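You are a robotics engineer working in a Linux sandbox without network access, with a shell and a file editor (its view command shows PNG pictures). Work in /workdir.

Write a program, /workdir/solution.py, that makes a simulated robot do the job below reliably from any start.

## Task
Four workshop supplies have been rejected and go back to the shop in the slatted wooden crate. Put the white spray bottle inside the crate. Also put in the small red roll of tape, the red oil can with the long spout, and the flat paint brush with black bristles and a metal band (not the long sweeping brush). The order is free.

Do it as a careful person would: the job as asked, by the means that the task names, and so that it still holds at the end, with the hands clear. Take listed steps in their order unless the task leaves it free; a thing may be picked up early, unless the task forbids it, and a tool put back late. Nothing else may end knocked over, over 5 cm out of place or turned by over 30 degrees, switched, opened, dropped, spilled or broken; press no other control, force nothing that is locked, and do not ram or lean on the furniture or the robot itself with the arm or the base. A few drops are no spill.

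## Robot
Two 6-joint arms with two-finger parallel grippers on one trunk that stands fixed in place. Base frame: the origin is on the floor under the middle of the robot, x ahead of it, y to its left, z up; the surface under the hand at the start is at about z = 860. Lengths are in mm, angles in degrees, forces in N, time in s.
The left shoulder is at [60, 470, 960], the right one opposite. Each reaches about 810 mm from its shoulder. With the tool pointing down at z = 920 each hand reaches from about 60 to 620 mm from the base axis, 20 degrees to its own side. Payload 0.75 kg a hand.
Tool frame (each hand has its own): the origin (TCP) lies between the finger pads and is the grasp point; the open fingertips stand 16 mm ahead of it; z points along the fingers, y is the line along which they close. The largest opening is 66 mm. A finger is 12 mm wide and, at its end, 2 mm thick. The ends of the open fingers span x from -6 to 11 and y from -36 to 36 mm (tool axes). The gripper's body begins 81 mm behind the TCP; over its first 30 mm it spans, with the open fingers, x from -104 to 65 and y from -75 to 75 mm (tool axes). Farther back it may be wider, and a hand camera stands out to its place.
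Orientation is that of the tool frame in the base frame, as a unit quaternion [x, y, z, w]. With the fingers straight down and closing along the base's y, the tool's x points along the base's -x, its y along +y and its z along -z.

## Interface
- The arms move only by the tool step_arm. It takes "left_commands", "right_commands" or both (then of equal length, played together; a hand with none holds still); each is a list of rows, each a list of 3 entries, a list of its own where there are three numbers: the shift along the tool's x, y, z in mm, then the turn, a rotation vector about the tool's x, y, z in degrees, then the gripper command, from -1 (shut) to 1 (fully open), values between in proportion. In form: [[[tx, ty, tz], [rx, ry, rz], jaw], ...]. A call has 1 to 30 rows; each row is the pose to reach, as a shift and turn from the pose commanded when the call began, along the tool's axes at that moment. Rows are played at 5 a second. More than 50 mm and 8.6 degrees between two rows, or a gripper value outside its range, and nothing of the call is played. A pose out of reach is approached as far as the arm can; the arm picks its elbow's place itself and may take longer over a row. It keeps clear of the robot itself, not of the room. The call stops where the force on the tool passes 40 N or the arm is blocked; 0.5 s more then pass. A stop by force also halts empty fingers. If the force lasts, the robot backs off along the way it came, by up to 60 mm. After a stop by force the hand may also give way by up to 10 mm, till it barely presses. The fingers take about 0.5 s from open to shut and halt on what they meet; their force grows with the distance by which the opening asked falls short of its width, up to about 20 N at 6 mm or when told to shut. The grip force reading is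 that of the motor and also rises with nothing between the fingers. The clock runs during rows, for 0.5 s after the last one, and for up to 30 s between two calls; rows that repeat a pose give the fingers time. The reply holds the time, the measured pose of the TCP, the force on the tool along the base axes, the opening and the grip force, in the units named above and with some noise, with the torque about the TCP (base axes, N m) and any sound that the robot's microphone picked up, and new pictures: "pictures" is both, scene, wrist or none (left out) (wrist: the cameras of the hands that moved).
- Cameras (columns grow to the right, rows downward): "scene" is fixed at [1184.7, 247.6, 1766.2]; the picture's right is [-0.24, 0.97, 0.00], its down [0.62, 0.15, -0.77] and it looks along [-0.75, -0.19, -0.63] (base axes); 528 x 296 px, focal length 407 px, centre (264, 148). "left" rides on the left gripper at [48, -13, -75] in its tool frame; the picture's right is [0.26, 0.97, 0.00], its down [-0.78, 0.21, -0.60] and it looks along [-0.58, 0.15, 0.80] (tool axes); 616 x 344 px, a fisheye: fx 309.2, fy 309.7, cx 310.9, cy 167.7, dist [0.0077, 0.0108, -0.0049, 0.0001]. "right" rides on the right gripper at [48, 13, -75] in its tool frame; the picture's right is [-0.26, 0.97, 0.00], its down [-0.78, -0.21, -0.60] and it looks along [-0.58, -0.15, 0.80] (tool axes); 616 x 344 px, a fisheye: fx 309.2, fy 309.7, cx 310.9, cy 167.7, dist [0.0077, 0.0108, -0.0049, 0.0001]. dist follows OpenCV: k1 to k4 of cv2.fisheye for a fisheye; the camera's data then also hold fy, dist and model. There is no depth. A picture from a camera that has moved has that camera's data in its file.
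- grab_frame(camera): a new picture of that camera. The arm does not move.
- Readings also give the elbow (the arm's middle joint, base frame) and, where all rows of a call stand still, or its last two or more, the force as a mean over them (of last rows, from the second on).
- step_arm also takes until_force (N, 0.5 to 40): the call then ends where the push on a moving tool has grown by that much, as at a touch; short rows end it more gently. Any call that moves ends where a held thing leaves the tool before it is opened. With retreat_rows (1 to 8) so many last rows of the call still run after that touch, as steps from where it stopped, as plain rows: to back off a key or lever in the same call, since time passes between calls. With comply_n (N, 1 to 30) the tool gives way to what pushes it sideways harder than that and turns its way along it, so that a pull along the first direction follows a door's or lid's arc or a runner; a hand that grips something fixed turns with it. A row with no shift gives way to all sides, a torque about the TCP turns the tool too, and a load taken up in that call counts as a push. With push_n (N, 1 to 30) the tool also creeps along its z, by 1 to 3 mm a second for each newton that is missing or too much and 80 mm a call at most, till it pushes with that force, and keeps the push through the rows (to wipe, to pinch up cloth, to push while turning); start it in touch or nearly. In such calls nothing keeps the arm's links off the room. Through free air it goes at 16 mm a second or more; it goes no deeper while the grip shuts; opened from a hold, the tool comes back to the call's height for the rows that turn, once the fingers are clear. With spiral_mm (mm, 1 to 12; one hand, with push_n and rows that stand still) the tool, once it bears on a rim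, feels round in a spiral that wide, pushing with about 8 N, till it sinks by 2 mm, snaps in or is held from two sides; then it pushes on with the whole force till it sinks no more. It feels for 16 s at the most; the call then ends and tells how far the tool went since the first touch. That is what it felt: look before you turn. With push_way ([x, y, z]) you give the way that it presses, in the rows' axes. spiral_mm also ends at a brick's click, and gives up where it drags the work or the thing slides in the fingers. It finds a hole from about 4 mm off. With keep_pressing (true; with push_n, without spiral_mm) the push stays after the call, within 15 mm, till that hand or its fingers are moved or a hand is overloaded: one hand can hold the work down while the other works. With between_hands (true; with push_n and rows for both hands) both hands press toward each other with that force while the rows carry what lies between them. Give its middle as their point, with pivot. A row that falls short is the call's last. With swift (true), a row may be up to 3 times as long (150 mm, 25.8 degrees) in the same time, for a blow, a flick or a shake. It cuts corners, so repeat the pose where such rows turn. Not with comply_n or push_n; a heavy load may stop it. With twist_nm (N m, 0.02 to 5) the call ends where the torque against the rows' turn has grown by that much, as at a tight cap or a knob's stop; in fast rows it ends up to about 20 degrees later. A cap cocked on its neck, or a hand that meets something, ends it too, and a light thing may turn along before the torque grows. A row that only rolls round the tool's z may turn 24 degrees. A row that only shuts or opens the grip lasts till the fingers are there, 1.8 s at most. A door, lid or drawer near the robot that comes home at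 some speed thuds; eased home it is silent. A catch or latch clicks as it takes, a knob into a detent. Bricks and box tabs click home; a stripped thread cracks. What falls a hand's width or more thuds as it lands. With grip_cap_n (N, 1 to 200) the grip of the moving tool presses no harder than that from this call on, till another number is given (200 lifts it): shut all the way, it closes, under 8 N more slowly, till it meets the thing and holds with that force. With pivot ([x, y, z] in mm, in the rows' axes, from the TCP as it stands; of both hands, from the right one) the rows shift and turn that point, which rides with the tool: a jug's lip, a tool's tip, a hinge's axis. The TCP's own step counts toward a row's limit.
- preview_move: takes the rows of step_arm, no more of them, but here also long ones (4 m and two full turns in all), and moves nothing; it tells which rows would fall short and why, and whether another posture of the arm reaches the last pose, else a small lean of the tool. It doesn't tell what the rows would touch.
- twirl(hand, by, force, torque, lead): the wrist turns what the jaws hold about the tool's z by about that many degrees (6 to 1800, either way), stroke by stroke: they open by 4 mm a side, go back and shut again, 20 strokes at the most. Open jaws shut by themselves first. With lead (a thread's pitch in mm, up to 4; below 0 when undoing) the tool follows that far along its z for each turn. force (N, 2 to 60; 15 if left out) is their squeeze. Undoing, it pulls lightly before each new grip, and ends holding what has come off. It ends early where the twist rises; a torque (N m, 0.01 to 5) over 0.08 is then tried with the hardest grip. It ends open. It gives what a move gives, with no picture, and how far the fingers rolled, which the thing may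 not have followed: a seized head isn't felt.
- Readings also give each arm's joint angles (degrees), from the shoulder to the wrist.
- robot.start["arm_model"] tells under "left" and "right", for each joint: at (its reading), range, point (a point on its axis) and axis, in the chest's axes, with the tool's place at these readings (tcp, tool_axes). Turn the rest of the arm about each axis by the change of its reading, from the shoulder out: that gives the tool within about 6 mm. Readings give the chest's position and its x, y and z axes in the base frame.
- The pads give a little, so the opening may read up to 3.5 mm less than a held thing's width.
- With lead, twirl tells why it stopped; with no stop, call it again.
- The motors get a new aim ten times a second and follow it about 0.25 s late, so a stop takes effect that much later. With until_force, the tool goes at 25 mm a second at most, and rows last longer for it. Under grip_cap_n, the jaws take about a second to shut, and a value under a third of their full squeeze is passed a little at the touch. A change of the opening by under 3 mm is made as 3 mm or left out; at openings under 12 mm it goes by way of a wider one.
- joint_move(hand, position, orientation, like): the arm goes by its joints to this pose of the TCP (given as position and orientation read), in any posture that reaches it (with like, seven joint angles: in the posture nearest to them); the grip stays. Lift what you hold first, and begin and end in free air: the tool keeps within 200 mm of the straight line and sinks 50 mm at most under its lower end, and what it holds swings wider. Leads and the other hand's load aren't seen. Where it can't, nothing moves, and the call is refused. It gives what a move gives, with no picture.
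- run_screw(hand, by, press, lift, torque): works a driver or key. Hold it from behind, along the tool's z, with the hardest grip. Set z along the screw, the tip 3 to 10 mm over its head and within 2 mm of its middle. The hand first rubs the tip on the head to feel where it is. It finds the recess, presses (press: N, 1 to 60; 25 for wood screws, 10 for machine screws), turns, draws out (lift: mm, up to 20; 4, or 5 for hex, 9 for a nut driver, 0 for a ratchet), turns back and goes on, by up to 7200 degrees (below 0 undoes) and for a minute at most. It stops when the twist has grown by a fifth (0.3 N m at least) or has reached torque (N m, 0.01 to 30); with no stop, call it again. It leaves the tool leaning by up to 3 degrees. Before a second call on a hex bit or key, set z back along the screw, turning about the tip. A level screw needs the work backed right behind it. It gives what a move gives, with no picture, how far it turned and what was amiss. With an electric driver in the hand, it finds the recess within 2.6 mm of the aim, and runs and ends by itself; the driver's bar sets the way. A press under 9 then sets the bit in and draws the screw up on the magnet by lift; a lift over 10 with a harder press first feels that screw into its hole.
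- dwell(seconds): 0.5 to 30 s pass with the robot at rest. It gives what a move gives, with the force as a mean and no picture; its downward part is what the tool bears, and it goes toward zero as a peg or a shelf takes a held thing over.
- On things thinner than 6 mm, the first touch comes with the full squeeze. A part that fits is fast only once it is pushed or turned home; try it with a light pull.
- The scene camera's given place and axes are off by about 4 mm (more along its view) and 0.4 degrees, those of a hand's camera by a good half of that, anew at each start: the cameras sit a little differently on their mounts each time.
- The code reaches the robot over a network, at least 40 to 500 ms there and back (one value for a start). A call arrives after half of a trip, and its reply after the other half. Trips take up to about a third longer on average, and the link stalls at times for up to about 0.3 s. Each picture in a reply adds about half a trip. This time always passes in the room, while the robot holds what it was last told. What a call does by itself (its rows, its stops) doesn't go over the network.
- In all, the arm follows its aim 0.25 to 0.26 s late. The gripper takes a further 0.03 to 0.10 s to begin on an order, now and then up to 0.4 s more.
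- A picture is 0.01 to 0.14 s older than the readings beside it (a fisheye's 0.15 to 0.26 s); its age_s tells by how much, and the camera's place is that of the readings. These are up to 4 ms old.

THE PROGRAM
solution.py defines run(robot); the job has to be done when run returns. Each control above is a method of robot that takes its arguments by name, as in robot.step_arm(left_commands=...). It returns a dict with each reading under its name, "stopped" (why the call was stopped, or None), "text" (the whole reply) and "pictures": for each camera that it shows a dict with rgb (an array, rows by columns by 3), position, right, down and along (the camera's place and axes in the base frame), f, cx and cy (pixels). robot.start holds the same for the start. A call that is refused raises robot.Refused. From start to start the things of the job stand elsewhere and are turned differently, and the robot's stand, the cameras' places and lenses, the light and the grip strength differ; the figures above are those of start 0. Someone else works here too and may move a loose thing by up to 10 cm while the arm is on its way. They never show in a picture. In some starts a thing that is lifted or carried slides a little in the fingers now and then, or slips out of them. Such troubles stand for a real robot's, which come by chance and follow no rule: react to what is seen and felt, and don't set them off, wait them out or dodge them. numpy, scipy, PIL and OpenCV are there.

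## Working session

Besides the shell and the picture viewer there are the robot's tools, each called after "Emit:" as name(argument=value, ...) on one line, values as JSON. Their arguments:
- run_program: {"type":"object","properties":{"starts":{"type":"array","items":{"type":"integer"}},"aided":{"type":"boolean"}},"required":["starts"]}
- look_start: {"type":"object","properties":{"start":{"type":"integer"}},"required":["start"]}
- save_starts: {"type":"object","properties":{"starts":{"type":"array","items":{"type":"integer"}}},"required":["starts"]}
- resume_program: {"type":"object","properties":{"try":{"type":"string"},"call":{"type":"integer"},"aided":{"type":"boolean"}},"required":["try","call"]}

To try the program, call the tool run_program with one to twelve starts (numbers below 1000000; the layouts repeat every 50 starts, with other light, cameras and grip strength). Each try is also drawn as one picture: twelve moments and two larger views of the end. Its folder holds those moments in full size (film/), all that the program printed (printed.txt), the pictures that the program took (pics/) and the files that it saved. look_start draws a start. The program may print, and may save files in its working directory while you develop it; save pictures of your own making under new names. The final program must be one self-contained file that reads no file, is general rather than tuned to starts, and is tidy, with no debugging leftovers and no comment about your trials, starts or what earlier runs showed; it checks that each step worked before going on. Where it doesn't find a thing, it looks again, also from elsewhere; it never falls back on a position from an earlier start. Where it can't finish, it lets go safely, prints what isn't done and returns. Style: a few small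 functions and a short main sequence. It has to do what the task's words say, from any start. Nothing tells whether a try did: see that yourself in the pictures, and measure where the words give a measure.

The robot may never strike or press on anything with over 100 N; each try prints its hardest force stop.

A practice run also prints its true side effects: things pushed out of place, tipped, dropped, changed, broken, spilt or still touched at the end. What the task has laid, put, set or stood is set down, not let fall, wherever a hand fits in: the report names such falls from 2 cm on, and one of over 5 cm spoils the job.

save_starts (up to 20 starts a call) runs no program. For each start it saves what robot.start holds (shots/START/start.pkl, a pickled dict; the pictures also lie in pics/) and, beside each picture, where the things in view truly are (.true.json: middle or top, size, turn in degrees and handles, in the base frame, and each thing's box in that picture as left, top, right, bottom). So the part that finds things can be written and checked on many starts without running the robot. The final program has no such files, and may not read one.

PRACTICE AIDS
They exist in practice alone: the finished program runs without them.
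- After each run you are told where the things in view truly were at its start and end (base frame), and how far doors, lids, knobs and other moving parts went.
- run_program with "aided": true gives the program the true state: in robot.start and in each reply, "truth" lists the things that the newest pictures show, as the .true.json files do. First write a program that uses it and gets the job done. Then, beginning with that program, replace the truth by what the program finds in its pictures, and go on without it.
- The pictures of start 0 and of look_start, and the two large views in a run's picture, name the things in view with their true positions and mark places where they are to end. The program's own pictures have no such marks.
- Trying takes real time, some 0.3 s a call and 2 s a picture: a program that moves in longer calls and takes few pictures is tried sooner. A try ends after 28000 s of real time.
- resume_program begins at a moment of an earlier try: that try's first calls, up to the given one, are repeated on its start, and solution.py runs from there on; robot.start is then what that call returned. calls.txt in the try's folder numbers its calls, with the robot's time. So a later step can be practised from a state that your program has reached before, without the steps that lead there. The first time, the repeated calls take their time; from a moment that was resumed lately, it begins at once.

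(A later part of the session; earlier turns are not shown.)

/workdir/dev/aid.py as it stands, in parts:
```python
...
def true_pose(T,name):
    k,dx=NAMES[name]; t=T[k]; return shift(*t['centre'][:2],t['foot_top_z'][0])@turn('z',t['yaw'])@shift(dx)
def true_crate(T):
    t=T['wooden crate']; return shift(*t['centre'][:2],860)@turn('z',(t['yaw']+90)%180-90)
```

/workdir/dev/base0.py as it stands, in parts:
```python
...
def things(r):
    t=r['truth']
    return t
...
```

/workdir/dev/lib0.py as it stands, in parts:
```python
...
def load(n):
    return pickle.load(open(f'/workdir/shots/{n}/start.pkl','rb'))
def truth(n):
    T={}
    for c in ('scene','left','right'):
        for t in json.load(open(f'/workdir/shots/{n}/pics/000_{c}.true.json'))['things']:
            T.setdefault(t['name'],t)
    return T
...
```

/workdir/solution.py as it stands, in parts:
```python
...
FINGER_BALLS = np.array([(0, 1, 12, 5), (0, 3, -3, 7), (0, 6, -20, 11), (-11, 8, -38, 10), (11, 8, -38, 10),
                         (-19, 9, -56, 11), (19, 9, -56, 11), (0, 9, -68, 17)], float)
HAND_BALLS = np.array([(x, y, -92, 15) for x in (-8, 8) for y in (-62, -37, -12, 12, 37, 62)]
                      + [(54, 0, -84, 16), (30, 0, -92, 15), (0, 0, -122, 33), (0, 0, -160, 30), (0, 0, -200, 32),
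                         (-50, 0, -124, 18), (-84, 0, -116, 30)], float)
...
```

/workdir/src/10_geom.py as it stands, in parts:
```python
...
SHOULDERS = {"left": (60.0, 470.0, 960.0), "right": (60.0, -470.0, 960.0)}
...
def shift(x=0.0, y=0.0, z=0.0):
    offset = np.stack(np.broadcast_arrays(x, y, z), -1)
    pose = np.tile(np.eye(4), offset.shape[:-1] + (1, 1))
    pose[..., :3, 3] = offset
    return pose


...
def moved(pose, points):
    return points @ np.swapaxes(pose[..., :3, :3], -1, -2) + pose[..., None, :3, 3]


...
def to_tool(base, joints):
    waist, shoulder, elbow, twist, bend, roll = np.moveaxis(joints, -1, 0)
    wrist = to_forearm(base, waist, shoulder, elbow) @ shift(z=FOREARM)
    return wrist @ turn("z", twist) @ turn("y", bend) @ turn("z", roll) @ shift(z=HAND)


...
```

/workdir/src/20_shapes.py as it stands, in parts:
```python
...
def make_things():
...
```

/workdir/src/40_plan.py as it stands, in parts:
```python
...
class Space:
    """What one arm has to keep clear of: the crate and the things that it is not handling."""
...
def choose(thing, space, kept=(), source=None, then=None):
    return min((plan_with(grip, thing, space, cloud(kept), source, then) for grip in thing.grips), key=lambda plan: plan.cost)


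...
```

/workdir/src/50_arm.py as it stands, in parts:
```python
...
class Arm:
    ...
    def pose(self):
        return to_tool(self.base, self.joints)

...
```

```bash
cd /workdir && cat src/30_camera.py src/35_find.py
```

```text
FINGER_OUTLINES = [[(0, 96), (226, 68), (228, 104), (116, 344), (0, 344)],
                   [(408, 112), (560, 210), (622, 220), (622, 344), (414, 344), (388, 145)]]


def camera_pose(picture):
    pose = shift(*picture["position"])
    pose[:3, :3] = Rotation.from_matrix(np.c_[picture["right"], picture["down"], picture["along"]]).as_matrix()
    return pose


class View:
    """A picture and where it was taken from: by an arm's hand camera with the fingers open, or by the scene camera."""

    def __init__(self, picture, arm=None):
        self.rgb, self.arm, self.pose = np.ascontiguousarray(picture["rgb"], np.uint8), arm, camera_pose(picture)
        self.focal = np.array([picture["f"], picture.get("fy", picture["f"])])
        self.centre = np.array([picture["cx"], picture["cy"]])
        self.angles = np.linspace(0, np.pi if arm else 1.4, 1000)
        self.radii = np.tan(self.angles)
        self.clear = np.ones(self.rgb.shape[:2], np.uint8)
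        if arm:
            self.radii = self.angles * np.polyval([*picture["dist"][::-1], 1], np.minimum(self.angles, 1.3) ** 2)
            self.joints = to_joints(arm.stand, self.pose @ inv(arm.mount))
            self.place()
            for outline in FINGER_OUTLINES:
                cv2.fillPoly(self.clear, [np.array([(u if arm.side == "left" else 621 - u, v) for u, v in outline])], 0)

    def place(self):
        """Takes the camera's pose from the arm's present calibration."""
        self.pose = self.arm.camera(self.joints)

    @cached_property
    def maps(self):
        return colour_maps(self)

    def pixels(self, points):
        local = (points - self.pose[:3, 3]) @ self.pose[:3, :3]
        across = np.hypot(local[..., 0], local[..., 1]) + 1e-9
        radius = np.interp(np.arctan2(across, local[..., 2]), self.angles, self.radii)
        return self.centre + self.focal * local[..., :2] * (radius / across)[..., None]

    def rays(self, pixels):
        """Unit directions in the camera's own axes."""
        flat = (pixels - self.centre) / self.focal
        radius = np.linalg.norm(flat, axis=-1, keepdims=True) + 1e-9
        angle = np.interp(radius, self.radii, self.angles)
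        return np.concatenate([flat / radius * np.sin(angle), np.cos(angle)], -1)


def features(view):
    grey = cv2.resize(cv2.cvtColor(view.rgb, cv2.COLOR_RGB2GRAY), None, fx=2, fy=2, interpolation=cv2.INTER_CUBIC)
    mask = cv2.erode(cv2.resize(view.clear, None, fx=2, fy=2), np.ones((13, 13)))
    keys, marks = cv2.SIFT_create(1500, contrastThreshold=0.012).detectAndCompute(grey, mask)
    return view.rays(np.array([key.pt for key in keys]) / 2 - 0.25), np.sqrt(marks / marks.sum(1, keepdims=True))


def matches(views):
    """For each feature seen twice: the two views' numbers and its ray in each."""
    found, numbers, rays = [features(view) for view in views], [], []
    for i, j in zip(*np.triu_indices(len(views), 1)):
        apart = np.sqrt(np.maximum(2 - 2 * found[i][1] @ found[j][1].T, 0))
        best, (nearest, second) = apart.argmin(1), np.partition(apart, 1, axis=1)[:, :2].T
        sure = (nearest < 0.78 * second) & (apart.argmin(0)[best] == np.arange(len(best)))
        numbers += [(i, j)] * sure.sum()
        rays.append(np.stack([found[i][0][sure], found[j][0][best[sure]]], 1))
    return np.array(numbers), np.concatenate(rays)


def calibrate(arm, views):
    """Finds the arm's joint offsets and its camera's seat so that the views agree. Gives the points that they agree on."""
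    numbers, rays = matches(views)
    joints = np.array([view.joints for view in views])

    def sightlines(guess):
        arm.offsets, arm.seat = guess[:6] * (0, 0.5, 0.5, 2.5, 2.5, 2.5), nudge(guess[6:] * (1.5, 1.5, 3, 0.25, 0.25, 0.25))
        poses = arm.camera(joints)[numbers]
        return *np.einsum("nkij,nkj->kni", poses[..., :3, :3], rays), poses[:, 0, :3, 3], poses[:, 1, :3, 3] - poses[:, 0, :3, 3]

    def misfits(guess):
        first, second, _, apart = sightlines(guess)
        normal = np.cross(apart, first + second)
        return views[0].focal[0] * ((first - second) * normal).sum(1) / np.linalg.norm(normal, axis=1)

    guess = np.zeros(12)
    for scale in (20, 12, 8, 5, 3, 2, 1.5, 1, 0.7, 0.7, 0.5, 0.5):
        weights = 0.5 / scale / (1 + (misfits(guess) / scale) ** 2)
        guess = least_squares(lambda v: np.r_[misfits(v) * weights, v], guess, max_nfev=3).x
    first, second, eyes, apart = sightlines(guess)
    for view in views:
        view.place()
    normal = np.cross(first, second)
    points = eyes + first * ((np.cross(apart, second) * normal).sum(1) / (normal * normal).sum(1))[:, None]
    return points[(np.abs(misfits(guess)) < 0.7) & (np.linalg.norm(normal, axis=1) > 0.25)]


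def placed(spots, height=BENCH):
    """Poses from rows of x, y and yaw."""
    return shift(spots[..., 0], spots[..., 1], height) @ turn("z", spots[..., 2])


def climb(score, spot, spread, rounds=14):
    """Random search about a spot, narrowing as it goes. Gives the best score and its spot."""
    random = np.random.default_rng(0)
    for scale in np.geomspace(1, 0.04, rounds):
        tries = spot + np.r_[np.zeros((1, len(spot))), random.normal(size=(31, len(spot)))] * spread * scale
        scores = score(tries)
        spot = tries[scores.argmax()]
    return scores.max(), spot


def edge_map(view, blur):
    """The direction of the edge at each pixel, doubled, as a complex number no longer than 1."""
    image = cv2.GaussianBlur(np.log(view.rgb + np.float32(12)), (0, 0), 0.7)
    slope = cv2.Sobel(image, -1, 0, 1) - 1j * cv2.Sobel(image, -1, 1, 0)
    edges = (slope ** 2).sum(-1) / ((np.abs(slope) ** 2).sum(-1) + 0.4) * cv2.erode(view.clear, np.ones((7, 7)))
    return gaussian_filter(edges, blur)


def rim_score(views, maps, crates, count):
    """For each pose of the crate: how well the edges of its rim lie along edges in the views."""
    along = np.linspace(-0.88, 0.88, count)[:, None]
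    lines = [(x, 0, RIM - BENCH) + along * (0, 150, 0) for x in (-200, -191, 191, 200)]
    lines += [(0, y, RIM - BENCH) + along * (200, 0, 0) for y in (-150, -141, 141, 150)]
    points, total = moved(crates[:, None], np.array(lines)), 0
    for view, edges in zip(views, maps):
        pixels = view.pixels(points)
        heading = np.gradient(pixels @ (1, 1j), axis=-1)
        found = map_coordinates(edges, [pixels[..., 1], pixels[..., 0]], order=1)
        total += (found * heading.conj() / heading).real.mean((1, 2))
    return total


def find_crate(views, points):
    """The crate's pose in the views, with the bench's level from its rim and from those points that lie on the bench."""
    def score(tries, maps, count):
        crates = shift(z=RIM - BENCH + BENCH) @ nudge(tries) @ shift(z=BENCH - RIM)
        heights = moved(inv(crates), low)[..., 2]
        return (rim_score(views, maps, crates, count) + 0.5 * np.mean(1 / (1 + (heights - 1) ** 2 / 9), axis=1)
                - ((tries[:, 2:5] / (6, 0.6, 0.6)) ** 2).sum(1) * 0.02)

    low = points[(np.abs(points[:, 2] - BENCH) < 15) & (points[:, 0] < 650)]
    low = low[::len(low) // 200 + 1]
    blurred, sharp = [edge_map(view, 2) for view in views], [edge_map(view, 0) for view in views]
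    grid = np.mgrid[270:640:12, -190:170:12, 0:1, 0:1, 0:1, -24:25:4].reshape(6, -1).T.astype(float)
    best = grid[np.argsort(-np.concatenate([score(part, blurred, 3) for part in np.array_split(grid, 10)]))[:8]]
    best = [climb(lambda tries: score(tries, sharp, 8), spot, (8, 8, 4, 0.4, 0.4, 1.5))[1] for spot in best]
    spot = max(best, key=lambda spot: score(spot[None], sharp, 30))
    total, spot = climb(lambda tries: score(tries, sharp, 30), spot, (3, 3, 2, 0.3, 0.3, 0.5), 40)
    return total, shift(z=RIM) @ nudge(spot) @ shift(z=BENCH - RIM)


def colour_maps(view):
    """For each of COLOURS how well each pixel agrees with it, from -1 to 1 times that colour's weight."""
    r, g, b = np.moveaxis(cv2.GaussianBlur(view.rgb.astype(np.float32), (0, 0), 0.7), -1, 0)
    wood = np.median(np.r_[g[(r > 1.15 * g) & (g > 1.15 * b) & (view.clear > 0)], 100])
    red = ((r - g - 1.3 * np.abs(g - b)) / (r + 15) - 0.22) / 0.12
    green = ((g - np.maximum(r, b)) / (g + 15) - 0.05) / 0.05
    grey = np.minimum(((b + 4) / (r + 4) - 0.72) / 0.1, -green)
    white = np.minimum(grey, (b / wood - 0.55) / 0.2)
    black = np.minimum((0.6 - r / wood) / 0.15, -red)
    maps = np.clip([red, -red, green, white, np.maximum(white, green), grey, black, 0 * r], -1, 1)
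    return (maps * view.clear).astype(np.float16)


COLOUR_WEIGHTS = np.array([1, 0.3, 3, 0.5, 0.15, 0.7, 0.5, 0])


def drawn(thing, view, pose):
    """The pixels that the thing would cover at this pose: their colours' numbers, rows and columns."""
    corners = moved(pose, thing.pieces)
    outlines = view.pixels(corners)
    low = np.maximum(outlines.min((0, 1)), 0).astype(int)
    size = np.minimum(outlines.max((0, 1)) + 2, view.clear.shape[::-1]).astype(int) - low
    canvas = np.zeros(np.maximum(size[::-1], 0), np.uint8)
    if canvas.size:
        outlines = np.int32((outlines - low) * 8)
        for piece in np.argsort(-np.linalg.norm(corners.mean(1) - view.pose[:3, 3], axis=1).round(), kind="stable"):
            cv2.fillConvexPoly(canvas, cv2.convexHull(outlines[piece]), int(thing.colours[piece]) + 1, shift=3)
    rows, columns = np.nonzero(canvas)
    return canvas[rows, columns] - 1, rows + low[1], columns + low[0]


def agreement(thing, views, pose):
    """The area of the thing at this pose that agrees with the views less that which doesn't, and all its area in sight."""
    total = np.zeros(2)
    for view in views:
        colours, rows, columns = drawn(thing, view, pose)
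        weights = COLOUR_WEIGHTS[colours] * view.clear[rows, columns]
        fit, area = weights @ view.maps[colours, rows, columns], weights.sum()
        total += np.array([max(fit, -0.2 * area), area]) * np.sum((pose @ thing.middle - view.pose[:, 3]) ** 2) / view.focal.prod()
    return total


def refine(thing, views, pose, step):
    def at(v):
        return pose @ shift(v[0], v[1]) @ turn("z", v[2])

    options = dict(initial_simplex=(np.eye(4, 3) - 0.25) * step, xatol=step / 15, fatol=np.inf, maxfev=70)
    return at(minimize(lambda v: -agreement(thing, views, at(v))[0], np.zeros(3), method="Nelder-Mead", options=options).x)


def mark_spots(thing, view, height):
    """Where the blobs of the thing's telling colour would put it."""
    _, _, stats, centres = cv2.connectedComponentsWithStats((view.maps[thing.mark] > 0).astype(np.uint8))
    rays = view.rays(centres[1:][stats[1:, cv2.CC_STAT_AREA] > 25]) @ view.pose[:3, :3].T
    rays = rays[rays[:, 2] < -0.15]
    return view.pose[:3, 3] + rays * (height + thing.middle[2] - view.pose[2, 3]) / rays[:, 2:]


def find(thing, views, allowed, height=BENCH):
    """The pose in which the thing fits these views best, among the allowed places, or None if it fits badly."""
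    def fit(pose):
        return agreement(thing, views, pose)[0]

    turns = turn("z", np.arange(0, 360, 10))
    starts = [max(shift(*spot) @ turns[::2] @ shift(*-thing.middle[:3]), key=lambda pose: agreement(thing, [view], pose)[0])
              for view in views for spot in mark_spots(thing, view, height) if allowed(spot)]
    if not starts:
        return None
    pose = max((refine(thing, views, start, 16) for start in sorted(starts, key=fit)[-3:]), key=fit)
    pose = refine(thing, views, max(pose @ turns, key=fit), 6)
    find.info = agreement(thing, views, pose)
    return pose
```

```bash
cd /workdir && cat src/40_plan.py src/50_arm.py
```

```text
JOINT_LOW = np.array([-120, -85, 16, -150, 20, -163])
JOINT_HIGH = np.array([120, 75, 158, 150, 121, 163])
WIDEST, STANDOFF = 66.0, 50.0
KEEP = 12
STIFFNESS = np.array([9, 9, 5, 1.5, 1.5, 0.8]) * 1e-4
INNER_HALVES = np.array([191, 141])
CRATE_BOXES = np.array([[(195.5, 0, 105), (4.5, 150, 105)], [(0, 145.5, 105), (200, 4.5, 105)],
                        [(179, 129, 105), (12, 12, 105)]])
FINGER_BALLS = np.array([(0, 1, 12, 5), (0, 3, -3, 7), (0, 6, -20, 11), (-11, 8, -38, 10), (11, 8, -38, 10),
                         (-19, 9, -56, 11), (19, 9, -56, 11), (0, 9, -68, 17)], float)
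HAND_BALLS = np.array([(x, y, -92, 15) for x in (-8, 8) for y in (-62, -37, -12, 12, 37, 62)]
                      + [(54, 0, -84, 16), (30, 0, -92, 15), (0, 0, -122, 33), (0, 0, -160, 30), (0, 0, -200, 32),
                         (-50, 0, -124, 18), (-84, 0, -116, 30)], float)
FOREARM_BALLS = np.array([(0, 0, z, 30 if 120 < z < 210 else 24) for z in range(0, 300, 18)], float)


Plan = namedtuple("Plan", "cost grip hold spot release info")


def crate_distance(crate, points):
    folded = np.abs((points - crate[:3, 3]) @ crate[:3, :3])
    beyond = np.abs(folded[..., None, :] - CRATE_BOXES[:, 0]) - CRATE_BOXES[:, 1]
    return (np.linalg.norm(np.maximum(beyond, 0), axis=-1) + np.minimum(beyond.max(-1), 0)).min(-1)


def depth_inside(crate, points):
    return (INNER_HALVES - np.abs((points - crate[:3, 3]) @ crate[:3, :2])).min(-1)


def cloud(points):
    return cKDTree(np.concatenate([np.zeros((1, 3)), *points]))


class Space:
    """What one arm has to keep clear of: the crate and the things that it is not handling."""

    def __init__(self, base, crate, others):
        self.base, self.crate = base, crate
        self.tree = cloud(moved(other.pose, other.solid) for other in others if other.pose is not None)

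    def distance(self, points):
        apart = self.tree.query(points, distance_upper_bound=70)[0]
        return np.minimum(crate_distance(self.crate, points), np.minimum(apart, 3 * (apart - 12)))

    def gaps(self, joints, opening):
        """How far each ball of the hand and the forearm is from touching something."""
        finger = FINGER_BALLS + (0, opening / 2, 0, 0)
        hand = np.r_[finger, finger * (1, -1, 1, 1), HAND_BALLS]
        centres = np.concatenate([moved(to_tool(self.base, joints), hand[:, :3]),
                                  moved(to_forearm(self.base, *joints[:, :3].T), FOREARM_BALLS[:, :3])], 1)
        gaps = self.distance(centres) - np.r_[hand[:, 3], FOREARM_BALLS[:, 3]]
        own = np.linalg.norm(centres[:, len(hand):] - centres[:, len(hand) - 1, None], axis=-1) - 35
        return np.c_[gaps, own.min(1)]


def strain(joints):
    """Degrees beyond the comfortable range of each joint."""
    beyond = np.maximum(joints - JOINT_HIGH, 0) + np.maximum(JOINT_LOW - joints, 0)
    beyond[..., 2] += np.maximum(36 - joints[..., 2], 0) ** 2 / 150
    return beyond


def crowding(gaps):
    return np.exp(-np.clip(gaps, -40, None) / 10)


def hold_of(grip, facing, lean, spin):
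    """The tool's pose in the thing's frame, with the pads at the grip's point."""
    x, y, z = grip.point
    return shift(x, 0, z) @ turn("z", spin) @ shift(y=y) @ turn("z", facing) @ turn("y", 180 - lean) @ shift(z=-8)


def plan_with(grip, thing, space, kept, source, then):
    """The hold and the spot that leave the most room at both ends of a carry.

    Without a source only the crate's end counts. Given the next hold, the spot is on the bench, to take hold anew.
    """
    def unpack(v):
        facing, lean, spin, x, y, yaw, drop, tilt = v
        facing = np.take(grip.facings, facing.astype(int))
        if then is None:
            spot = space.crate @ shift(150 * x, 100 * y, FLOOR - BENCH) @ turn("z", 130 * yaw - spin - facing)
        else:
            spot = shift(source[0, 3] + 50 * x - 50, source[1, 3] + 60 * y, BENCH) @ turn("z", 180 * yaw)
        fall = np.maximum(drop, -moved(turn("y", tilt), thing.points)[..., 2].min(-1))
        return hold_of(grip, facing, lean, spin), spot, spot @ shift(z=fall) @ turn("y", tilt)

    def terms(v):
        hold, spot, release = unpack(v)
        hands = [(release @ hold, grip.width + 20), (shift(z=50) @ release @ hold, grip.width + 20)]
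        for pose in ([] if source is None else [source @ hold]) + ([] if then is None else [spot @ then]):
            hands += [(pose, grip.opening), (pose @ shift(z=-STANDOFF), WIDEST)]
        joints = np.array([to_joints(space.base, pose) for pose, _ in hands])
        gaps = [space.gaps(angles, opening).min(1) for angles, (_, opening) in zip(joints, hands)]
        laid = np.concatenate([moved(spot, thing.points), moved(release, thing.points[::3])], 1)
        inside = depth_inside(space.crate, laid).min(1) * (1 if then is None else -1)
        gaps.append(np.minimum(space.distance(laid).min(1), inside))
        gaps.append(2 * np.maximum(kept.query(laid, distance_upper_bound=40)[0].min(1), 12) - KEEP)
        aloft = sum(strain(to_joints(space.base, shift(z=210) @ pose)).sum(1) for pose, _ in hands[::2])
        return np.array(gaps), strain(joints).sum((0, 2)) + 0.02 * aloft * thing.upright, np.abs(joints[::2, :, 5]).sum(0), (release - spot)[:, 2, 3]

    def cost(v):
        gaps, strained, roll, fall = terms(v)
        return (crowding(gaps).sum(0) + 0.2 * strained + 0.01 * fall + 0.0001 * roll
                + thing.upright * 0.0003 * np.abs(v[2]) + grip.penalty)

    bounds = [(0, len(grip.facings) - 0.01), grip.leans, (-grip.spin, grip.spin), (-1, 1), (-1, 1), (-1, 1),
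              (0, 0 if thing.upright else 14), (-thing.tilt, thing.tilt)]
    best = differential_evolution(cost, bounds, vectorized=True, updating="deferred", popsize=16, maxiter=60,
                                  recombination=0.95, polish=False, seed=0)
    return Plan(best.fun, grip, *unpack(best.x), (best.x, [a[..., 0] for a in terms(best.x[:, None])]))


def choose(thing, space, kept=(), source=None, then=None):
    return min((plan_with(grip, thing, space, cloud(kept), source, then) for grip in thing.grips), key=lambda plan: plan.cost)


def relax(path, residuals, rounds, sliding=True):
    """Gauss-Newton on the inner knots of a joint path, kept smooth by springs between the knots."""
    steps = np.diff(np.eye(len(path)), axis=0)
    springs = np.kron(steps.T @ steps, np.diag(STIFFNESS))
    probes = np.r_[np.zeros((1, 6)), 0.1 * np.eye(6)]
    path, inner = path.copy(), slice(6, -6)
    for _ in range(rounds):
        values = residuals((path + probes[:, None]).reshape(-1, 6)).reshape(7, len(path), -1)
        slopes = np.moveaxis(values[1:] - values[0], 0, 1) / 0.1
        ahead = np.gradient(path, axis=0) * STIFFNESS
        ahead *= (not sliding) / np.linalg.norm(ahead + 1e-12, axis=1, keepdims=True)
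        blocks = slopes @ np.swapaxes(slopes, 1, 2) + ahead[:, :, None] * ahead[:, None] + 2e-4 * np.eye(6)
        gradient = springs @ path.ravel() + (slopes @ values[0][..., None]).ravel()
        step = np.linalg.solve((springs + block_diag(*blocks))[inner, inner], -gradient[inner]).reshape(-1, 6)
        path[1:-1] += 0.7 * step / np.maximum(1, np.abs(step).max(1, keepdims=True) / 4)
    return path


def resample(points, count, lengths):
    along = np.r_[0, np.cumsum(lengths + 1e-6)]
    return np.array([np.interp(np.linspace(0, along[-1], count), along, column) for column in points.T]).T


def travel(base, path):
    """Length of each leg of a joint path in mm, with a degree of the tool's turn counted as 4 mm."""
    poses = to_tool(base, path)
    legs = inv(poses[:-1]) @ poses[1:]
    return np.hypot(np.linalg.norm(legs[:, :3, 3], axis=1), 4 * np.degrees(Rotation.from_matrix(legs[:, :3, :3]).magnitude()))


def swaying(thing, tool, hold):
    """Points of a carried thing, half of them as gripped and half as they would hang after turning in the pads."""
    pads = hold[:3, 3] + 8 * hold[:3, 2]
    gripped = tool @ inv(hold) @ shift(*pads)
    droop = np.degrees(np.arctan2(gripped[:, 2, 0], gripped[:, 2, 2])) if thing.upright else max(0, -pads[0] / 7)
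    return np.concatenate([moved(gripped, thing.points[::2] - pads),
                           moved(gripped @ turn("y", droop), thing.points[1::2] - pads)], 1)


def route(space, start, goal, opening, height=0.0, thing=None, hold=None):
    """A joint path that goes up to the given height, over and down, and is then eased away from obstacles."""
    def comfort(joints):
        if not thing:
            return 0.3 * strain(joints)
        tipping = (to_tool(space.base, joints) @ inv(hold))[:, 2, :2]
        return np.c_[0.3 * strain(joints), tipping * ((1.0, 2.0) if thing.upright else (0.5, 0.4))]

    def gaps(joints):
        tool = to_tool(space.base, joints)
        found = [space.gaps(joints, opening), tool[:, 2, 3] - BENCH - 30]
        if thing:
            points = swaying(thing, tool, hold)
            found += [space.distance(points), points[..., 2].min(1) - BENCH - 15]
        return np.column_stack(found)

    def off_line(joints):
        return np.c_[(to_tool(space.base, joints)[:, :3, 3] - np.tile(line, (7, 1))) * (0.02, 0.02, 0.04), comfort(joints)]

    corners = to_tool(space.base, np.array([start, start, goal, goal]))[:, :3, 3]
    corners[1:3, 2] = np.maximum(corners[1:3, 2], height)
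    lengths = np.linalg.norm(np.diff(corners, axis=0), axis=1)
    count = int(8 + lengths.sum() / 30 + np.abs(goal - start).max() / 20)
    line = resample(corners, count, lengths)
    path = relax(np.linspace(start, goal, count), off_line, 25)
    for _ in range(4):
        path = resample(path, count, travel(space.base, path))
        path = relax(path, lambda joints: np.c_[np.sqrt(crowding(gaps(joints))), comfort(joints)], 8, False)
    dense = resample(path, 4 * count, np.ones(count - 1))
    route.info = dense, gaps(dense), comfort(dense)
    return path, gaps(dense).min()


FRICTION = np.array([0.19, 0.3, 0.17, 0.2, 0.25, 0.25])
LONGEST_ROW = 33.0


def lag(path, load):
    """Degrees by which each joint trails its command along a path, through weight and through friction."""
    slopes = np.sin(np.radians(np.cumsum(path[1:, [1, 2, 4]], axis=1))) * (UPPER_ARM, FOREARM, HAND)
    levers = np.cumsum(slopes[:, ::-1], axis=1)[:, ::-1] / 500
    sag = np.zeros_like(path[1:])
    sag[:, [1, 2, 4]] = (levers - levers[:, 2:] * (0.75, 0.7, 0)) * (1.15, 0.8, 0.4) + load * levers * (0.6, 0.4, 1.2)
    return (FRICTION + 0.65 * np.abs(sag)) * np.tanh(np.diff(path, axis=0) / 0.15) - sag


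class Mishap(Exception):
    """A step did not work out."""


class Arm:
    """One arm, moved along joint paths. Its joints are the read ones plus the offsets found by calibration."""

    def __init__(self, robot, side):
        self.robot, self.side = robot, side
        self.base = self.stand = shift(*SHOULDERS[side])
        self.offsets, self.trim, self.opening, self.load = np.zeros(6), np.zeros(6), WIDEST, 0.0
        self.read(robot.start)
        self.mount, self.seat = inv(self.reading) @ camera_pose(robot.start["pictures"][side]), np.eye(4)
        self.anchor()

    def read(self, reply):
        self.reading = shift(*reply[self.side + "_position"])
        self.reading[:3, :3] = Rotation.from_quat(reply[self.side + "_orientation"]).as_matrix()
        self.width = reply[self.side + "_grip_width"]
        return reply

    @property
    def joints(self):
        return to_joints(self.stand, self.reading) + self.offsets

    @property
    def pose(self):
        return to_tool(self.base, self.joints)

    def camera(self, read_joints):
        return to_tool(self.base, read_joints + self.offsets) @ self.mount @ self.seat

    def look(self):
        self.read(self.robot.dwell(seconds=0.7))
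        return View(self.robot.grab_frame(camera=self.side)["pictures"][self.side], self)

    def anchor(self):
        """Makes the present pose the commanded one, which the rows of later calls count from."""
        self.aim, self.trim = self.reading, np.zeros(6)
        self.read(self.robot.joint_move(hand=self.side, position=self.aim[:3, 3].tolist(),
                                        orientation=Rotation.from_matrix(self.aim[:3, :3]).as_quat().tolist()))

    def play(self, aims):
        for first in range(0, len(aims), 20):
            steps = inv(self.aim) @ aims[first:first + 20]
            turns = Rotation.from_matrix(steps[:, :3, :3]).as_rotvec(degrees=True)
            rows = [[step[:3, 3].tolist(), rotation.tolist(), 2 * self.opening / WIDEST - 1]
                    for step, rotation in zip(steps, turns)]
            reply = self.read(self.robot.step_arm(**{self.side + "_commands": rows}))
            self.aim = self.aim @ steps[-1]
            if reply["stopped"]:
                self.aim = self.reading
                raise Mishap(reply["stopped"])

    def follow(self, path, pace=25):
        """Goes along a joint path, pace mm a row, leading each joint by what friction and weight hold it back."""
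        path = resample(path, 8 * len(path), np.ones(len(path) - 1))
        lengths = travel(self.base, path)
        path = resample(path, int(lengths.sum() / pace) + 3, lengths)
        aims = np.r_[[to_joints(self.stand, self.aim)], path[1:] - self.offsets + lag(path, self.load) + self.trim]
        rows = np.ceil(travel(self.base, aims) / LONGEST_ROW + 1e-6)
        self.play(to_tool(self.stand, resample(aims, int(rows.sum()) + 1, rows)[1:]))
        self.miss = (self.pose - to_tool(self.base, path[-1]))[:3, 3]
        self.trim = np.clip(0.8 * self.trim + 0.6 * (path[-1] - self.joints), -1, 1)

    def slide(self, goal, pace=12):
        """Moves the tool straight to a pose."""
        start, share = self.pose, np.linspace(0, 1, 6)[:, None]
        poses = shift(*(start[:3, 3] + share * (goal - start)[:3, 3]).T)
        turned = Rotation.from_matrix(goal[:3, :3] @ start[:3, :3].T).as_rotvec()
        poses[:, :3, :3] = Rotation.from_rotvec(share * turned).as_matrix() @ start[:3, :3]
        self.follow(to_joints(self.base, poses), pace)

    def grip(self, opening):
        self.opening = opening
        self.play(np.array([self.aim] * 3))
```

```bash
cd /workdir && cat dev/mk.sh dev/aid.py dev/e4.py dev/e5.py
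```

```text
#!/bin/bash
cd /workdir; cat src/[1-5]*.py dev/aid.py "$@" > solution.py

import pickle
np.set_printoptions(precision=1, suppress=True, linewidth=200)
NAMES={'roll of tape':('insulating tape',0),'paint brush':('paint brush',0),'oil can':('oil can',28),'spray bottle':('spray bottle',3.5)}
LOGF=None
def log(*a):
    global LOGF
    LOGF=LOGF or open('log.txt','w')
    print(*a,file=LOGF,flush=True)
class Spy:
    def __init__(s,robot):
        s.r=robot; s.start=robot.start; s.Refused=robot.Refused; s.T={}; s.L=[]; s.note(robot.start)
    def note(s,r):
        for t in r.get('truth') or []: s.T[t['name']]=t
    def __getattr__(s,name):
        def call(**kw):
            r=getattr(s.r,name)(**kw); s.note(r); s.L.append((name,kw,r))
            side=kw.get('hand') or ('left' if 'left_commands' in kw else 'right')
            if side+'_position' in r:
                log('   #%d'%len(s.L),name,side,len(kw.get(side+'_commands',[])),'t',r['time'],'p',np.array(r[side+'_position']),'f',np.array(r[side+'_force']),'w',r[side+'_grip_width'],r[side+'_finger_force'],r['stopped'] or '',[l for l in r['text'].split('\n') if 'sound' in l or 'heard' in l] or '')
            else: log('   #%d'%len(s.L),name,kw)
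            return r
        return call
    def save(s): pickle.dump(s.L,open('log.pkl','wb'))
def true_pose(T,name):
    k,dx=NAMES[name]; t=T[k]; return shift(*t['centre'][:2],t['foot_top_z'][0])@turn('z',t['yaw'])@shift(dx)
def true_crate(T):
    t=T['wooden crate']; return shift(*t['centre'][:2],860)@turn('z',(t['yaw']+90)%180-90)
def run(robot):
    robot=Spy(robot)
    try: job(robot)
    except Exception as e:
        import traceback; log(traceback.format_exc()); print('crash',e)
        robot.grab_frame(camera='scene')
    finally: robot.save()
TOUR=np.array([(0,-5,68,0,117,0),(-60,12,44,10,105,-30),(-33,22,32,-10,108,30),(-36,-3,63,0,114,-35),(13,24,34,0,118,105),(37,-4,68,0,116,82),(0,-27,83,0,120,-10)],float)
def job(robot):
    things=make_things(); crate=true_crate(robot.T)
    arms={s:Arm(robot,s) for s in SHOULDERS}
    HOME=TOUR[0]; last={}
    def shot(t,tag,cam=True):
        if cam: robot.grab_frame(camera=t.side)
        else: robot.grab_frame(camera='scene')
        for k in [v[0] for v in NAMES.values()]+['wooden crate']:
            u=robot.T.get(k)
            if u and (k not in last or np.abs(np.subtract(u['centre'],last[k])).max()>2):
                log('T',tag,k,u['centre'],u['yaw'],u.get('tilt'),u['foot_top_z']); last[k]=u['centre']
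        log('M',tag,arms[t.side].miss if hasattr(arms[t.side],'miss') else '')
    shot(things[0],'start',False)
    for s,arm in arms.items():
        for q in TOUR:
            arm.follow(np.array([arm.joints,q*(1 if s=='left' else np.array([-1,1,1,-1,1,-1]))]),40); shot(things[s=='left'],'tour')
    for t in things:
        if NAMES[t.name][0] in robot.T: t.pose=true_pose(robot.T,t.name)
    shot(things[0],'start',False)
    want={}
    for t in things[2:]: want[t]=moved(choose(t,Space(t.side,crate,[]),want.values()).spot,t.solid)
    for t in things:
      want.pop(t,None); arm=arms[t.side]
      for attempt in range(3):
        t.pose=true_pose(robot.T,t.name); crate=true_crate(robot.T)
        if robot.T[NAMES[t.name][0]].get('tilt',0)>20: log('LYING'); break
        sp=Space(t.side,crate,[o for o in things if o is not t])
        p=choose(t,sp,want.values()); log('P',t.name,t.grips.index(p.grip),p.info); hold=p.hold
        pre=t.pose@hold@shift(z=-60)
        arm.opening=66
        try:
            path,g=route(Space(t.side,crate,things),arm.joints,to_joints(t.side,pre),arm.opening); log('gap',g)
            arm.follow(path); shot(t,'pre')
            now=true_pose(robot.T,t.name)
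            if np.abs(now-t.pose).max()>8: log('MOVED'); continue
            arm.opening=p.grip.opening; arm.slide(t.pose@hold@shift(z=-15)); log('M near',arm.miss); arm.slide(t.pose@hold); log('M at',arm.miss)
            arm.grip(0); pass
            hold=inv(t.pose)@arm.pose; arm.load=1.0*t.upright
            arm.slide(shift(z=40)@arm.pose); log('M lifted',arm.miss)
            b=shift(z=25)@p.release@hold
            path,g=route(sp,arm.joints,to_joints(t.side,b),p.grip.width,RIM+p.grip.point[2]+45,t,hold); log('gap',g)
            arm.follow(path[:len(path)//2+1]); shot(t,'mid',False); arm.follow(path[len(path)//2:]); shot(t,'above'); log('want',(shift(z=25)@p.release)[:3,3])
            arm.slide(p.release@hold); log('M down',arm.miss)
            arm.grip(min(66,p.grip.width+20)); arm.load=0
            arm.slide(shift(z=45)@arm.pose); t.pose=p.spot; t.packed=True; arm.grip(66); shot(t,'after')
        except Mishap as e:
            log('MISHAP',e); robot.dwell(seconds=1); shot(t,'mishap'); shot(t,'mishap',False); arm.load=0; arm.grip(66)
        path,g=route(Space(t.side,crate,things),arm.joints,HOME,arm.opening,RIM+90); log('gap',g)
        arm.follow(path); shot(t,'end',False)
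        if t.packed: break
def run(robot):
    robot=Spy(robot)
    try: job(robot)
    except Exception as e:
        import traceback; log(traceback.format_exc()); print('crash',e)
    finally: robot.save()
TOUR=np.array([(0,-5,68,0,117,0),(-36,-3,63,0,114,-35),(-60,12,44,10,105,-30),(-33,22,32,-10,108,30),
(-50,28,30,0,118,-90),(-52,14,24,0,118,-150),(-52,22,24,-30,116,-60),(-52,22,24,30,116,60),(-50,28,30,0,118,90),(-52,14,24,0,118,150),(-25,0,36,0,118,150),(5,0,30,0,118,150),
(13,24,34,0,118,105),(37,-4,68,0,116,82),(10,-10,60,35,112,60),(-15,-10,60,-35,112,-60),(-20,10,50,0,118,-110),(-10,-10,40,0,118,-140),(0,-27,83,0,120,-10),
(10,5,90,0,85,0),(12,12,92,0,68,60),(15,30,65,0,82,100),(0,-5,68,0,117,0)],float)
def job(robot):
    arms={s:Arm(robot,s) for s in SHOULDERS}
    for s,arm in arms.items():
        for q in TOUR:
            arm.follow(np.array([arm.joints,q*(1 if s=='left' else np.array([-1,1,1,-1,1,-1]))]),30); arm.look(); log('M tour')
```

```bash
cd /workdir && cat dev/vis0.py dev/vis5.py dev/plan3.py dev/plan6.py dev/tour3.py dev/rep.sh dev/sh.py; ls runs; cat shots/3/pics/*scene*.true.json 2>/dev/null | head -c 3000; ls shots/3 shots/3/*
```

```text
import sys,time,glob,re; sys.path.insert(0,'/workdir/dev')
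import lib0; from lib0 import load,sheet
for f in sorted(glob.glob('/workdir/src/[1-5]*.py')): exec(compile(open(f).read(),f,'exec'))
exec(open('/workdir/dev/aid.py').read())
Arm.anchor=lambda s: None
class Run:
    """views of an aided run, tagged by the log"""
    def __init__(s,d):
        s.n=int(d.split('start')[-1]); s.start=load(s.n); s.L=pickle.load(open(d+'/log.pkl','rb')); s.d=d
        s.arms={k:Arm(s,k) for k in SHOULDERS}; s.V=[]; T=dict(lib0.truth(s.n)); s.T0=None
        lines=open(d+'/log.txt').read().split('\n'); cur=None; name=None
        for l in lines:
            m=re.match(r'   #(\d+) grab_frame',l)
            if l.startswith('P '): name=[k for k in NAMES if k in l][0]
            if m:
                _,kw,r=s.L[int(m[1])-1]; cam=kw['camera']; T=dict(T); T.update({t['name']:t for t in r.get('truth',[])})
                cur=View(r['pictures'][cam],s.arms.get(cam)); cur.T=T; cur.cam=cam; cur.name=name; cur.all=r.get('truth',[])
            elif cur and l.startswith('M '): cur.tag=l.split()[1]; s.V.append(cur); cur=None
    def tour(s,side):
        V=[v for v in s.V if v.tag=='tour' and v.cam==side]
        return [V[i] for i in (0,1,2,3,7,6,15,14,13,12,18)] if len(V)>20 else V
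    def cal(s):
        import os
        f=s.d+'/cal2.pkl'
        if not os.path.exists(f):
            for k,a in s.arms.items():
                X=calibrate(a,s.tour(k)); sc,C=find_crate(s.tour(k),X); a.base=true_crate(s.tour(k)[0].T)@inv(C)@a.stand
            pickle.dump({k:(a.offsets,a.seat,a.base) for k,a in s.arms.items()},open(f,'wb'))
        for k,v in pickle.load(open(f,'rb')).items(): s.arms[k].offsets,s.arms[k].seat,s.arms[k].base=v
        for v in s.V:
            if v.arm: v.place()
        return s
def runs(*tags): return [d for t in tags for d in sorted(glob.glob('/workdir/runs/%s_*'%t),key=lambda d:int(d.split('start')[-1]))]
def yaw(P): return np.degrees(np.arctan2(P[1,0],P[0,0]))
def wrap(a): return (a+180)%360-180
from vis0 import *
ims=[]
def over(t,v,P,txt):
    im=v.rgb.copy(); c,r,k=drawn(t,v,P); L=np.zeros(im.shape[:2],np.uint8); L[r,k]=c+1
    im[(cv2.morphologyEx(L,cv2.MORPH_GRADIENT,np.ones((2,2)))>0)]=(0,255,255); cv2.putText(im,txt,(4,16),0,.6,(255,255,0),2); return im
for d in runs('007'):
    if d.split('start')[-1] not in ('3','7','9','17'): continue
    R=Run(d).cal(); things={t.name:t for t in make_things()}
    for v in R.V:
        if v.tag not in ('pre','after'): continue
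        t=things[v.name]; G=true_pose(v.T,t.name); a0=agreement(t,[v],G)
        P=refine(t,[v],G@shift(3,-3),8); a=agreement(t,[v],P)
        print(R.n,v.tag,t.name[-4:],'%.2f -> %.2f %5.0f'%(a0[0]/a0[1],a[0]/a[1],a[1]),(inv(G)@P)[:2,3],'%.0f'%wrap(yaw(P)-yaw(G)),'shifted',*['%.2f'%np.divide(*agreement(t,[v],G@shift(*s))) for s in ((15,0),(-15,0),(0,15),(0,-15))],v.T[NAMES[t.name][0]].get('tilt'))
        if R.n in (3,17): ims.append(over(t,v,P,v.tag))
sheet(ims,4,'a',.75)
from vis0 import *
B={k:shift(*v) for k,v in SHOULDERS.items()}
def show(t,p):
    x,(g,s,r,f)=p.info
    return '%s%d %4.1f %s s%.0f l%3.0f'%(t.name[-3:],t.grips.index(p.grip),p.cost,np.r_[g[:-2].reshape(-1,2).min(1),g[-2]].round().astype(int),s,x[1])
for n in map(int,sys.argv[1:]):
    T=lib0.truth(n); things=make_things(); crate=true_crate(T); t0=time.time()
    for t in things: t.pose=true_pose(T,t.name); t.base=B['left' if t.pose[1,3]>crate[1,3] else 'right']
    want={}
    for t in things[2:]: want[t]=moved(choose(t,Space(t.base,crate,[]),want.values()).spot,t.solid)
    out=[]
    for t in things:
        want.pop(t,None); sp=Space(t.base,crate,[o for o in things if o is not t])
        p=choose(t,sp,want.values(),t.pose); out.append(show(t,p))
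        if p.cost>1.4:
            i=choose(t,sp,want.values()); s=choose(t,sp,(),t.pose,i.hold); p2=choose(t,sp,want.values(),s.spot)
            out[-1]+='\n        ideal '+show(t,i)+' stage '+show(t,s)+' %s then '%(s.spot-t.pose)[:2,3]+show(t,p2)+'\n     '
            if p2.cost<p.cost: p=p2
        t.pose=p.spot
    print('%2d'%n,crate[:2,3],' | '.join(out),'%.0fs'%(time.time()-t0),flush=True)
from vis0 import *
import vis0
B={k:shift(*v) for k,v in SHOULDERS.items()}
def show(t,p):
    x,(g,s,r,f)=p.info
    return '%s%d %4.1f %s'%(t.name[-3:],t.grips.index(p.grip),p.cost-np.exp(-g[-1]/10),np.r_[g[:2].min(),g[-2]].round().astype(int))
for order,keep in eval(sys.argv[1]):
  vis0.KEEP=keep; print(order,keep)
  for n in (25,17,34,0,22,26):
    T=lib0.truth(n); things=make_things(); crate=true_crate(T); t0=time.time()
    for t in things: t.pose=true_pose(T,t.name); t.base=B['left' if t.pose[1,3]>crate[1,3] else 'right']
    want={}
    for t in [things[i] for i in order]: want[t]=moved(choose(t,Space(t.base,crate,[]),want.values()).spot,t.solid)
    out=[]
    for t in things:
        want.pop(t,None); sp=Space(t.base,crate,[o for o in things if o is not t])
        p=choose(t,sp,want.values(),t.pose); st=' '
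        if p.cost>1.4:
            i=choose(t,sp,want.values())
            if i.cost<p.cost-.5: p=i; st='*'
        t.pose=p.spot; out.append(st+show(t,p))
    print('%2d'%n,crate[:2,3],' | '.join(out),'%.0fs'%(time.time()-t0),flush=True)
from vis0 import *
class S: start=load(0)
a=Arm(S,'left'); v=View(S.start['pictures']['left'],a); clear=cv2.erode(v.clear,np.ones((15,15)),borderValue=0)
crates=[(350,0),(450,60),(540,60),(520,-60)]
P=[];CI=[]
for k,(cx,cy) in enumerate(crates):
    for x in range(170,600,30):
        for y in range(60,720,30):
            if abs(x-cx)<225 and y<cy+175: continue
            for z,w in ((870,1),(1000,1),(1110,1)):
                if z>900 and (y>520 or x<230 or x>540): continue
                P.append((x,y,z)); CI.append((cx,cy))
P=np.array(P,float); CI=np.array(CI,float)
def seen(q):
    v.joints=q; v.place(); u=v.pixels(P); e=v.pose[:3,3]; ins=(u>0).all(1)&(u[:,0]<615)&(u[:,1]<343); u=(u*ins[:,None]).astype(int)
    L=P+np.linspace(0,1,30)[:,None,None]*(e-P); blocked=((np.abs(L[...,:2]-CI)<(200,150)).all(-1)&(L[...,2]<1070)).any(0)
    return ins*clear[u[:,1],u[:,0]]*~blocked*np.minimum(1,(450/np.linalg.norm(P-e,axis=1))**2)
def val(c): return (1-np.exp(-c/1.0)).mean()
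base=[(-60,12,44,10,105,-30),(-33,22,32,-10,108,30),(-52,22,24,30,116,60),(-52,22,24,-30,116,-60),(0,-5,68,0,117,0)]
rng=np.random.default_rng(0); Q=rng.uniform((-60,-30,26,-40,100,-150),(50,30,90,40,120,150),(9000,6)).round(); t=to_tool(a.stand,Q)[:,:3,3]
Q=Q[(t[:,2]>1195)&(t[:,0]>150)&(t[:,1]>120)]; print(len(Q)); SS=np.array([seen(q) for q in Q],np.float32)
old=base+[(-36,-3,63,0,114,-35),(-15,-10,60,-35,112,-60),(10,-10,60,35,112,60),(37,-4,68,0,116,82),(13,24,34,0,118,105),(0,-27,83,0,120,-10)]
c=sum(seen(np.array(q,float)) for q in old); print('old',val(c),(c<.5).mean(),(c<1.5).mean())
c0=sum(seen(np.array(q,float)) for q in base); pick=[]
for n in range(6):
    pick.append(0)
    for it in range(2):
      for k in [n]+list(range(n)):
        c=c0+sum(SS[j] for i,j in enumerate(pick) if i!=k); pick[k]=int((1-np.exp(-(c+SS))).mean(1).argmax())
    c=c0+SS[pick].sum(0); print(n,val(c),(c<.5).mean(),(c<1.5).mean())
for j in pick: print(Q[j],to_tool(a.stand,Q[j])[:3,3])
print(P[c<1][::5])
for d in /workdir/runs/$1_*; do echo == $(basename $d); grep -h -E "MOVED|MISHAP|LYING|sound|heard|Trace|Error" $d/log.txt | cut -c1-200;  grep -E "^T (tour|pre) " $d/log.txt | cut -c1-120; done
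import sys; sys.path.insert(0,'/workdir/dev')
from lib0 import *
import glob
d=sys.argv[1]; cols=int(sys.argv[2]); sc=float(sys.argv[3]); ims=[]
for a in sys.argv[4:]:
    for f in sorted(glob.glob(f'/workdir/runs/{d}/pics/{a}*.png')):
        im=cv2.imread(f)[...,::-1].copy(); cv2.putText(im,f.split('/')[-1][:-4],(4,14),0,.5,(255,255,0),1); ims.append(im)
sheet(ims,cols,'a',sc)
003_start0
004_start0
004_start1
004_start12
005_start0
006_start1
006_start13
006_start19
006_start2
006_start5
006_start8
007_start10
007_start11
007_start17
007_start3
007_start4
007_start6
007_start7
007_start9
009_start17
009_start3
009_start6
009_start9
{"time_s": 0.0, "things": [{"name": "spray bottle", "centre": [327.0, -175.0, 995.0], "size": [111.0, 58.0, 270.0], "yaw": 7.0, "tilt": 0, "foot_top_z": [860.0, 1130.0], "box": [196, 81, 221, 135]}, {"name": "wooden crate", "centre": [470.0, 60.0, 965.0], "size": [400.0, 300.0, 210.0], "yaw": -180.0, "tilt": 0, "foot_top_z": [860.0, 1070.0], "handles": [[665.0, 60.0, 1063.0], [274.0, 60.0, 1063.0]], "box": [150, 103, 285, 236]}, {"name": "insulating tape", "centre": [349.0, -452.0, 869.0], "size": [62.0, 62.0, 19.0], "yaw": -35.0, "tilt": 0, "foot_top_z": [860.0, 879.0], "box": [166, 95, 179, 107]}, {"name": "oil can", "centre": [403.0, 321.0, 953.0], "size": [186.0, 78.0, 186.0], "yaw": 16.0, "tilt": 0, "foot_top_z": [860.0, 1046.0], "handles": [[490.0, 347.0, 920.0]], "box": [269, 167, 295, 225]}, {"name": "paint brush", "centre": [374.0, 517.0, 868.0], "size": [220.0, 51.0, 17.0], "yaw": 78.0, "tilt": 0, "foot_top_z": [860.0, 877.0], "handles": [[360.0, 454.0, 868.0]], "box": [306, 210, 352, 263]}, {"name": "9/16 inch spanner", "centre": [565.0, 495.0, 864.0], "size": [187.0, 33.0, 10.0], "yaw": -172.0, "tilt": 1, "foot_top_z": [858.0, 870.0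], "handles": [[564.0, 495.0, 864.0]], "box": [274, 246, 305, 294]}, {"name": "pine test block", "centre": [535.0, 700.0, 879.0], "size": [89.0, 270.0, 38.0], "yaw": -177.0, "tilt": 0, "foot_top_z": [860.0, 898.0], "box": [302, 267, 353, 296]}, {"name": "hex bolt", "centre": [503.0, -221.0, 866.0], "size": [17.0, 14.0, 57.0], "yaw": 83.0, "tilt": 93, "foot_top_z": [854.0, 878.0]}, {"name": "flat washer", "centre": [586.0, -322.0, 861.0], "size": [28.0, 28.0, 2.0], "yaw": -169.0, "tilt": 0, "foot_top_z": [860.0, 862.0]}, {"name": "lag screw", "centre": [618.0, 427.0, 866.0], "size": [17.0, 14.0, 108.0], "yaw": -93.0, "tilt": 91, "foot_top_z": [854.0, 878.0], "box": [253, 257, 276, 280]}, {"name": "lag screw", "centre": [618.0, 397.0, 866.0], "size": [17.0, 14.0, 108.0], "yaw": -91.0, "tilt": 91, "foot_top_z": [854.0, 878.0], "box": [247, 251, 270, 274]}]}shots/3/start.pkl

shots/3:
pics
start.pkl

shots/3/pics:
000_left.json
000_left.png
000_left.true.json
000_right.json
000_right.png
000_right.true.json
000_scene.json
000_scene.png
000_scene.true.json
```

View /workdir/start0/pics/000_scene.png

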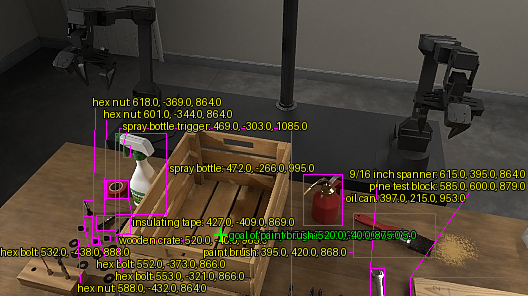

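```bash
cd /workdir/dev && export OMP_NUM_THREADS=1 && cat > plan7.py <<'E'
from vis0 import *
import vis0
B={k:shift(*v) for k,v in SHOULDERS.items()}
def show(t,p):
    x,(g,s,r,f)=p.info
    return '%s%d %4.1f %s'%(t.name[-3:],t.grips.index(p.grip),p.cost-np.exp(-g[-1]/10),np.r_[g[:-2].min(),g[-2]].round().astype(int))
vis0.KEEP=24
for n in map(int,sys.argv[1:]):
    T=lib0.truth(n); things=make_things(); things=[things[i] for i in (1,0,2,3)]; crate=true_crate(T); t0=time.time()
    for t in things: t.pose=true_pose(T,t.name); t.base=B['left' if t.pose[1,3]>crate[1,3] else 'right']
    want={}
    for t in things[2:]: want[t]=moved(choose(t,Space(t.base,crate,[]),want.values()).spot,t.solid)
    out=[]
    for t in things:
        want.pop(t,None); sp=Space(t.base,crate,[o for o in things if o is not t])
        p=choose(t,sp,want.values(),t.pose); st=' '
        if p.cost>1.4:
            i=choose(t,sp,want.values())
            if i.cost<p.cost-.5: p=i; st='*'
        t.pose=p.spot; out.append(st+show(t,p))
    print('%2d'%n,crate[:2,3],' | '.join(out),'%.0fs'%(time.time()-t0),flush=True)
E
(python plan7.py 25 17 34 0 22 26 12 13 14 33 35 1 2 3 4 5 6 7 8 9 > /tmp/p7a.txt 2>&1 &) 
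cat > t1.py <<'E'
from vis0 import *
VP=np.array([(0,-5,68,0,117,0),(37,-4,68,0,116,82),(6,-25,72,18,104,118),(13,24,34,0,118,105),(-52,22,24,30,116,60),(-33,22,32,-10,108,30),(-60,12,44,10,105,-30),(-52,22,24,-30,116,-60),(-35,11,34,10,106,-133),(-20,-4,51,-30,114,-111),(-21,-29,86,-21,105,-37),(0,-5,68,0,117,0)],float)
b=shift(*SHOULDERS['left'])
finger = FINGER_BALLS + (0, 33, 0, 0); hand = np.r_[finger, finger * (1, -1, 1, 1), HAND_BALLS]
for a,c in zip(VP,VP[1:]):
    P=to_tool(b,np.linspace(a,c,20)); H=moved(P,hand[:,:3]); print(c,P[-1,:3,3],'min z',(H[...,2]-hand[:,3]).min().round(),'min y',(H[...,1]-hand[:,3]).min().round())
import collections
D=collections.defaultdict(list)
for n in range(40):
    T=[t for cam in ('scene','left','right') for t in __import__('json').load(open('/workdir/shots/%d/pics/000_%s.true.json'%(n,cam)))['things']]
    TT={t['name']:t for t in T}
    for th in make_things():
        S=moved(true_pose(TT,th.name),th.solid)
        for t in T:
            if t['name'] in ('spray bottle','wooden crate','insulating tape','oil can','paint brush','spray bottle trigger'): continue
            d=np.linalg.norm(S[:,:2]-t['centre'][:2],axis=1).min()
            if d<110: D[th.name,t['name'],round(t['foot_top_z'][1]-860,-1)].append((int(d),n))
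for k,v in sorted(D.items()): print(k,sorted(set(v))[:6])
E
python t1.py
```

```text
[ 37.  -4.  68.   0. 116.  82.] [ 258.3  619.4 1196.7] min z 1180.0 min y 393.0
[  6. -25.  72.  18. 104. 118.] [ 233.4  548.5 1273.9] min z 1180.0 min y 403.0
[ 13.  24.  34.   0. 118. 105.] [ 442.7  558.4 1198.9] min z 1180.0 min y 403.0
[-52.  22.  24.  30. 116.  60.] [ 362.   229.5 1279.1] min z 1180.0 min y 105.0
[-33.  22.  32. -10. 108.  30.] [ 392.1  215.  1232.1] min z 1214.0 min y 105.0
[-60.  12.  44.  10. 105. -30.] [ 276.9  161.3 1240.3] min z 1215.0 min y 105.0
[-52.  22.  24. -30. 116. -60.] [ 220.3  118.8 1279.1] min z 1222.0 min y 79.0
[ -35.   11.   34.   10.  106. -133.] [ 378.5  287.8 1299.6] min z 1247.0 min y 79.0
[ -20.   -4.   51.  -30.  114. -111.] [ 260.4  299.9 1298.6] min z 1267.0 min y 232.0
[-21. -29.  86. -21. 105. -37.] [ 182.8  348.7 1211.5] min z 1181.0 min y 281.0
[  0.  -5.  68.   0. 117.   0.] [ 300.6  470.  1200.9] min z 1181.0 min y 308.0
('oil can', '9/16 inch spanner', 10.0) [(92, 27), (96, 8), (100, 22)]
('roll of tape', 'flat washer', 0.0) [(99, 9)]
('roll of tape', 'hex bolt', 20.0) [(52, 25), (69, 25), (72, 5), (79, 27), (89, 34), (94, 5)]
('roll of tape', 'hex bolt', 60.0) [(32, 27), (35, 10), (36, 9), (52, 34), (58, 24), (58, 25)]
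('roll of tape', 'hex nut', 10.0) [(59, 9), (72, 10), (88, 27), (100, 25), (103, 1), (104, 25)]
('spray bottle', 'hex bolt', 20.0) [(48, 8), (58, 4), (63, 14), (64, 23), (66, 0), (74, 32)]
('spray bottle', 'hex bolt', 60.0) [(32, 14), (57, 32), (83, 12), (104, 20)]
('spray bottle', 'hex nut', 10.0) [(88, 14), (100, 8), (108, 32)]
```

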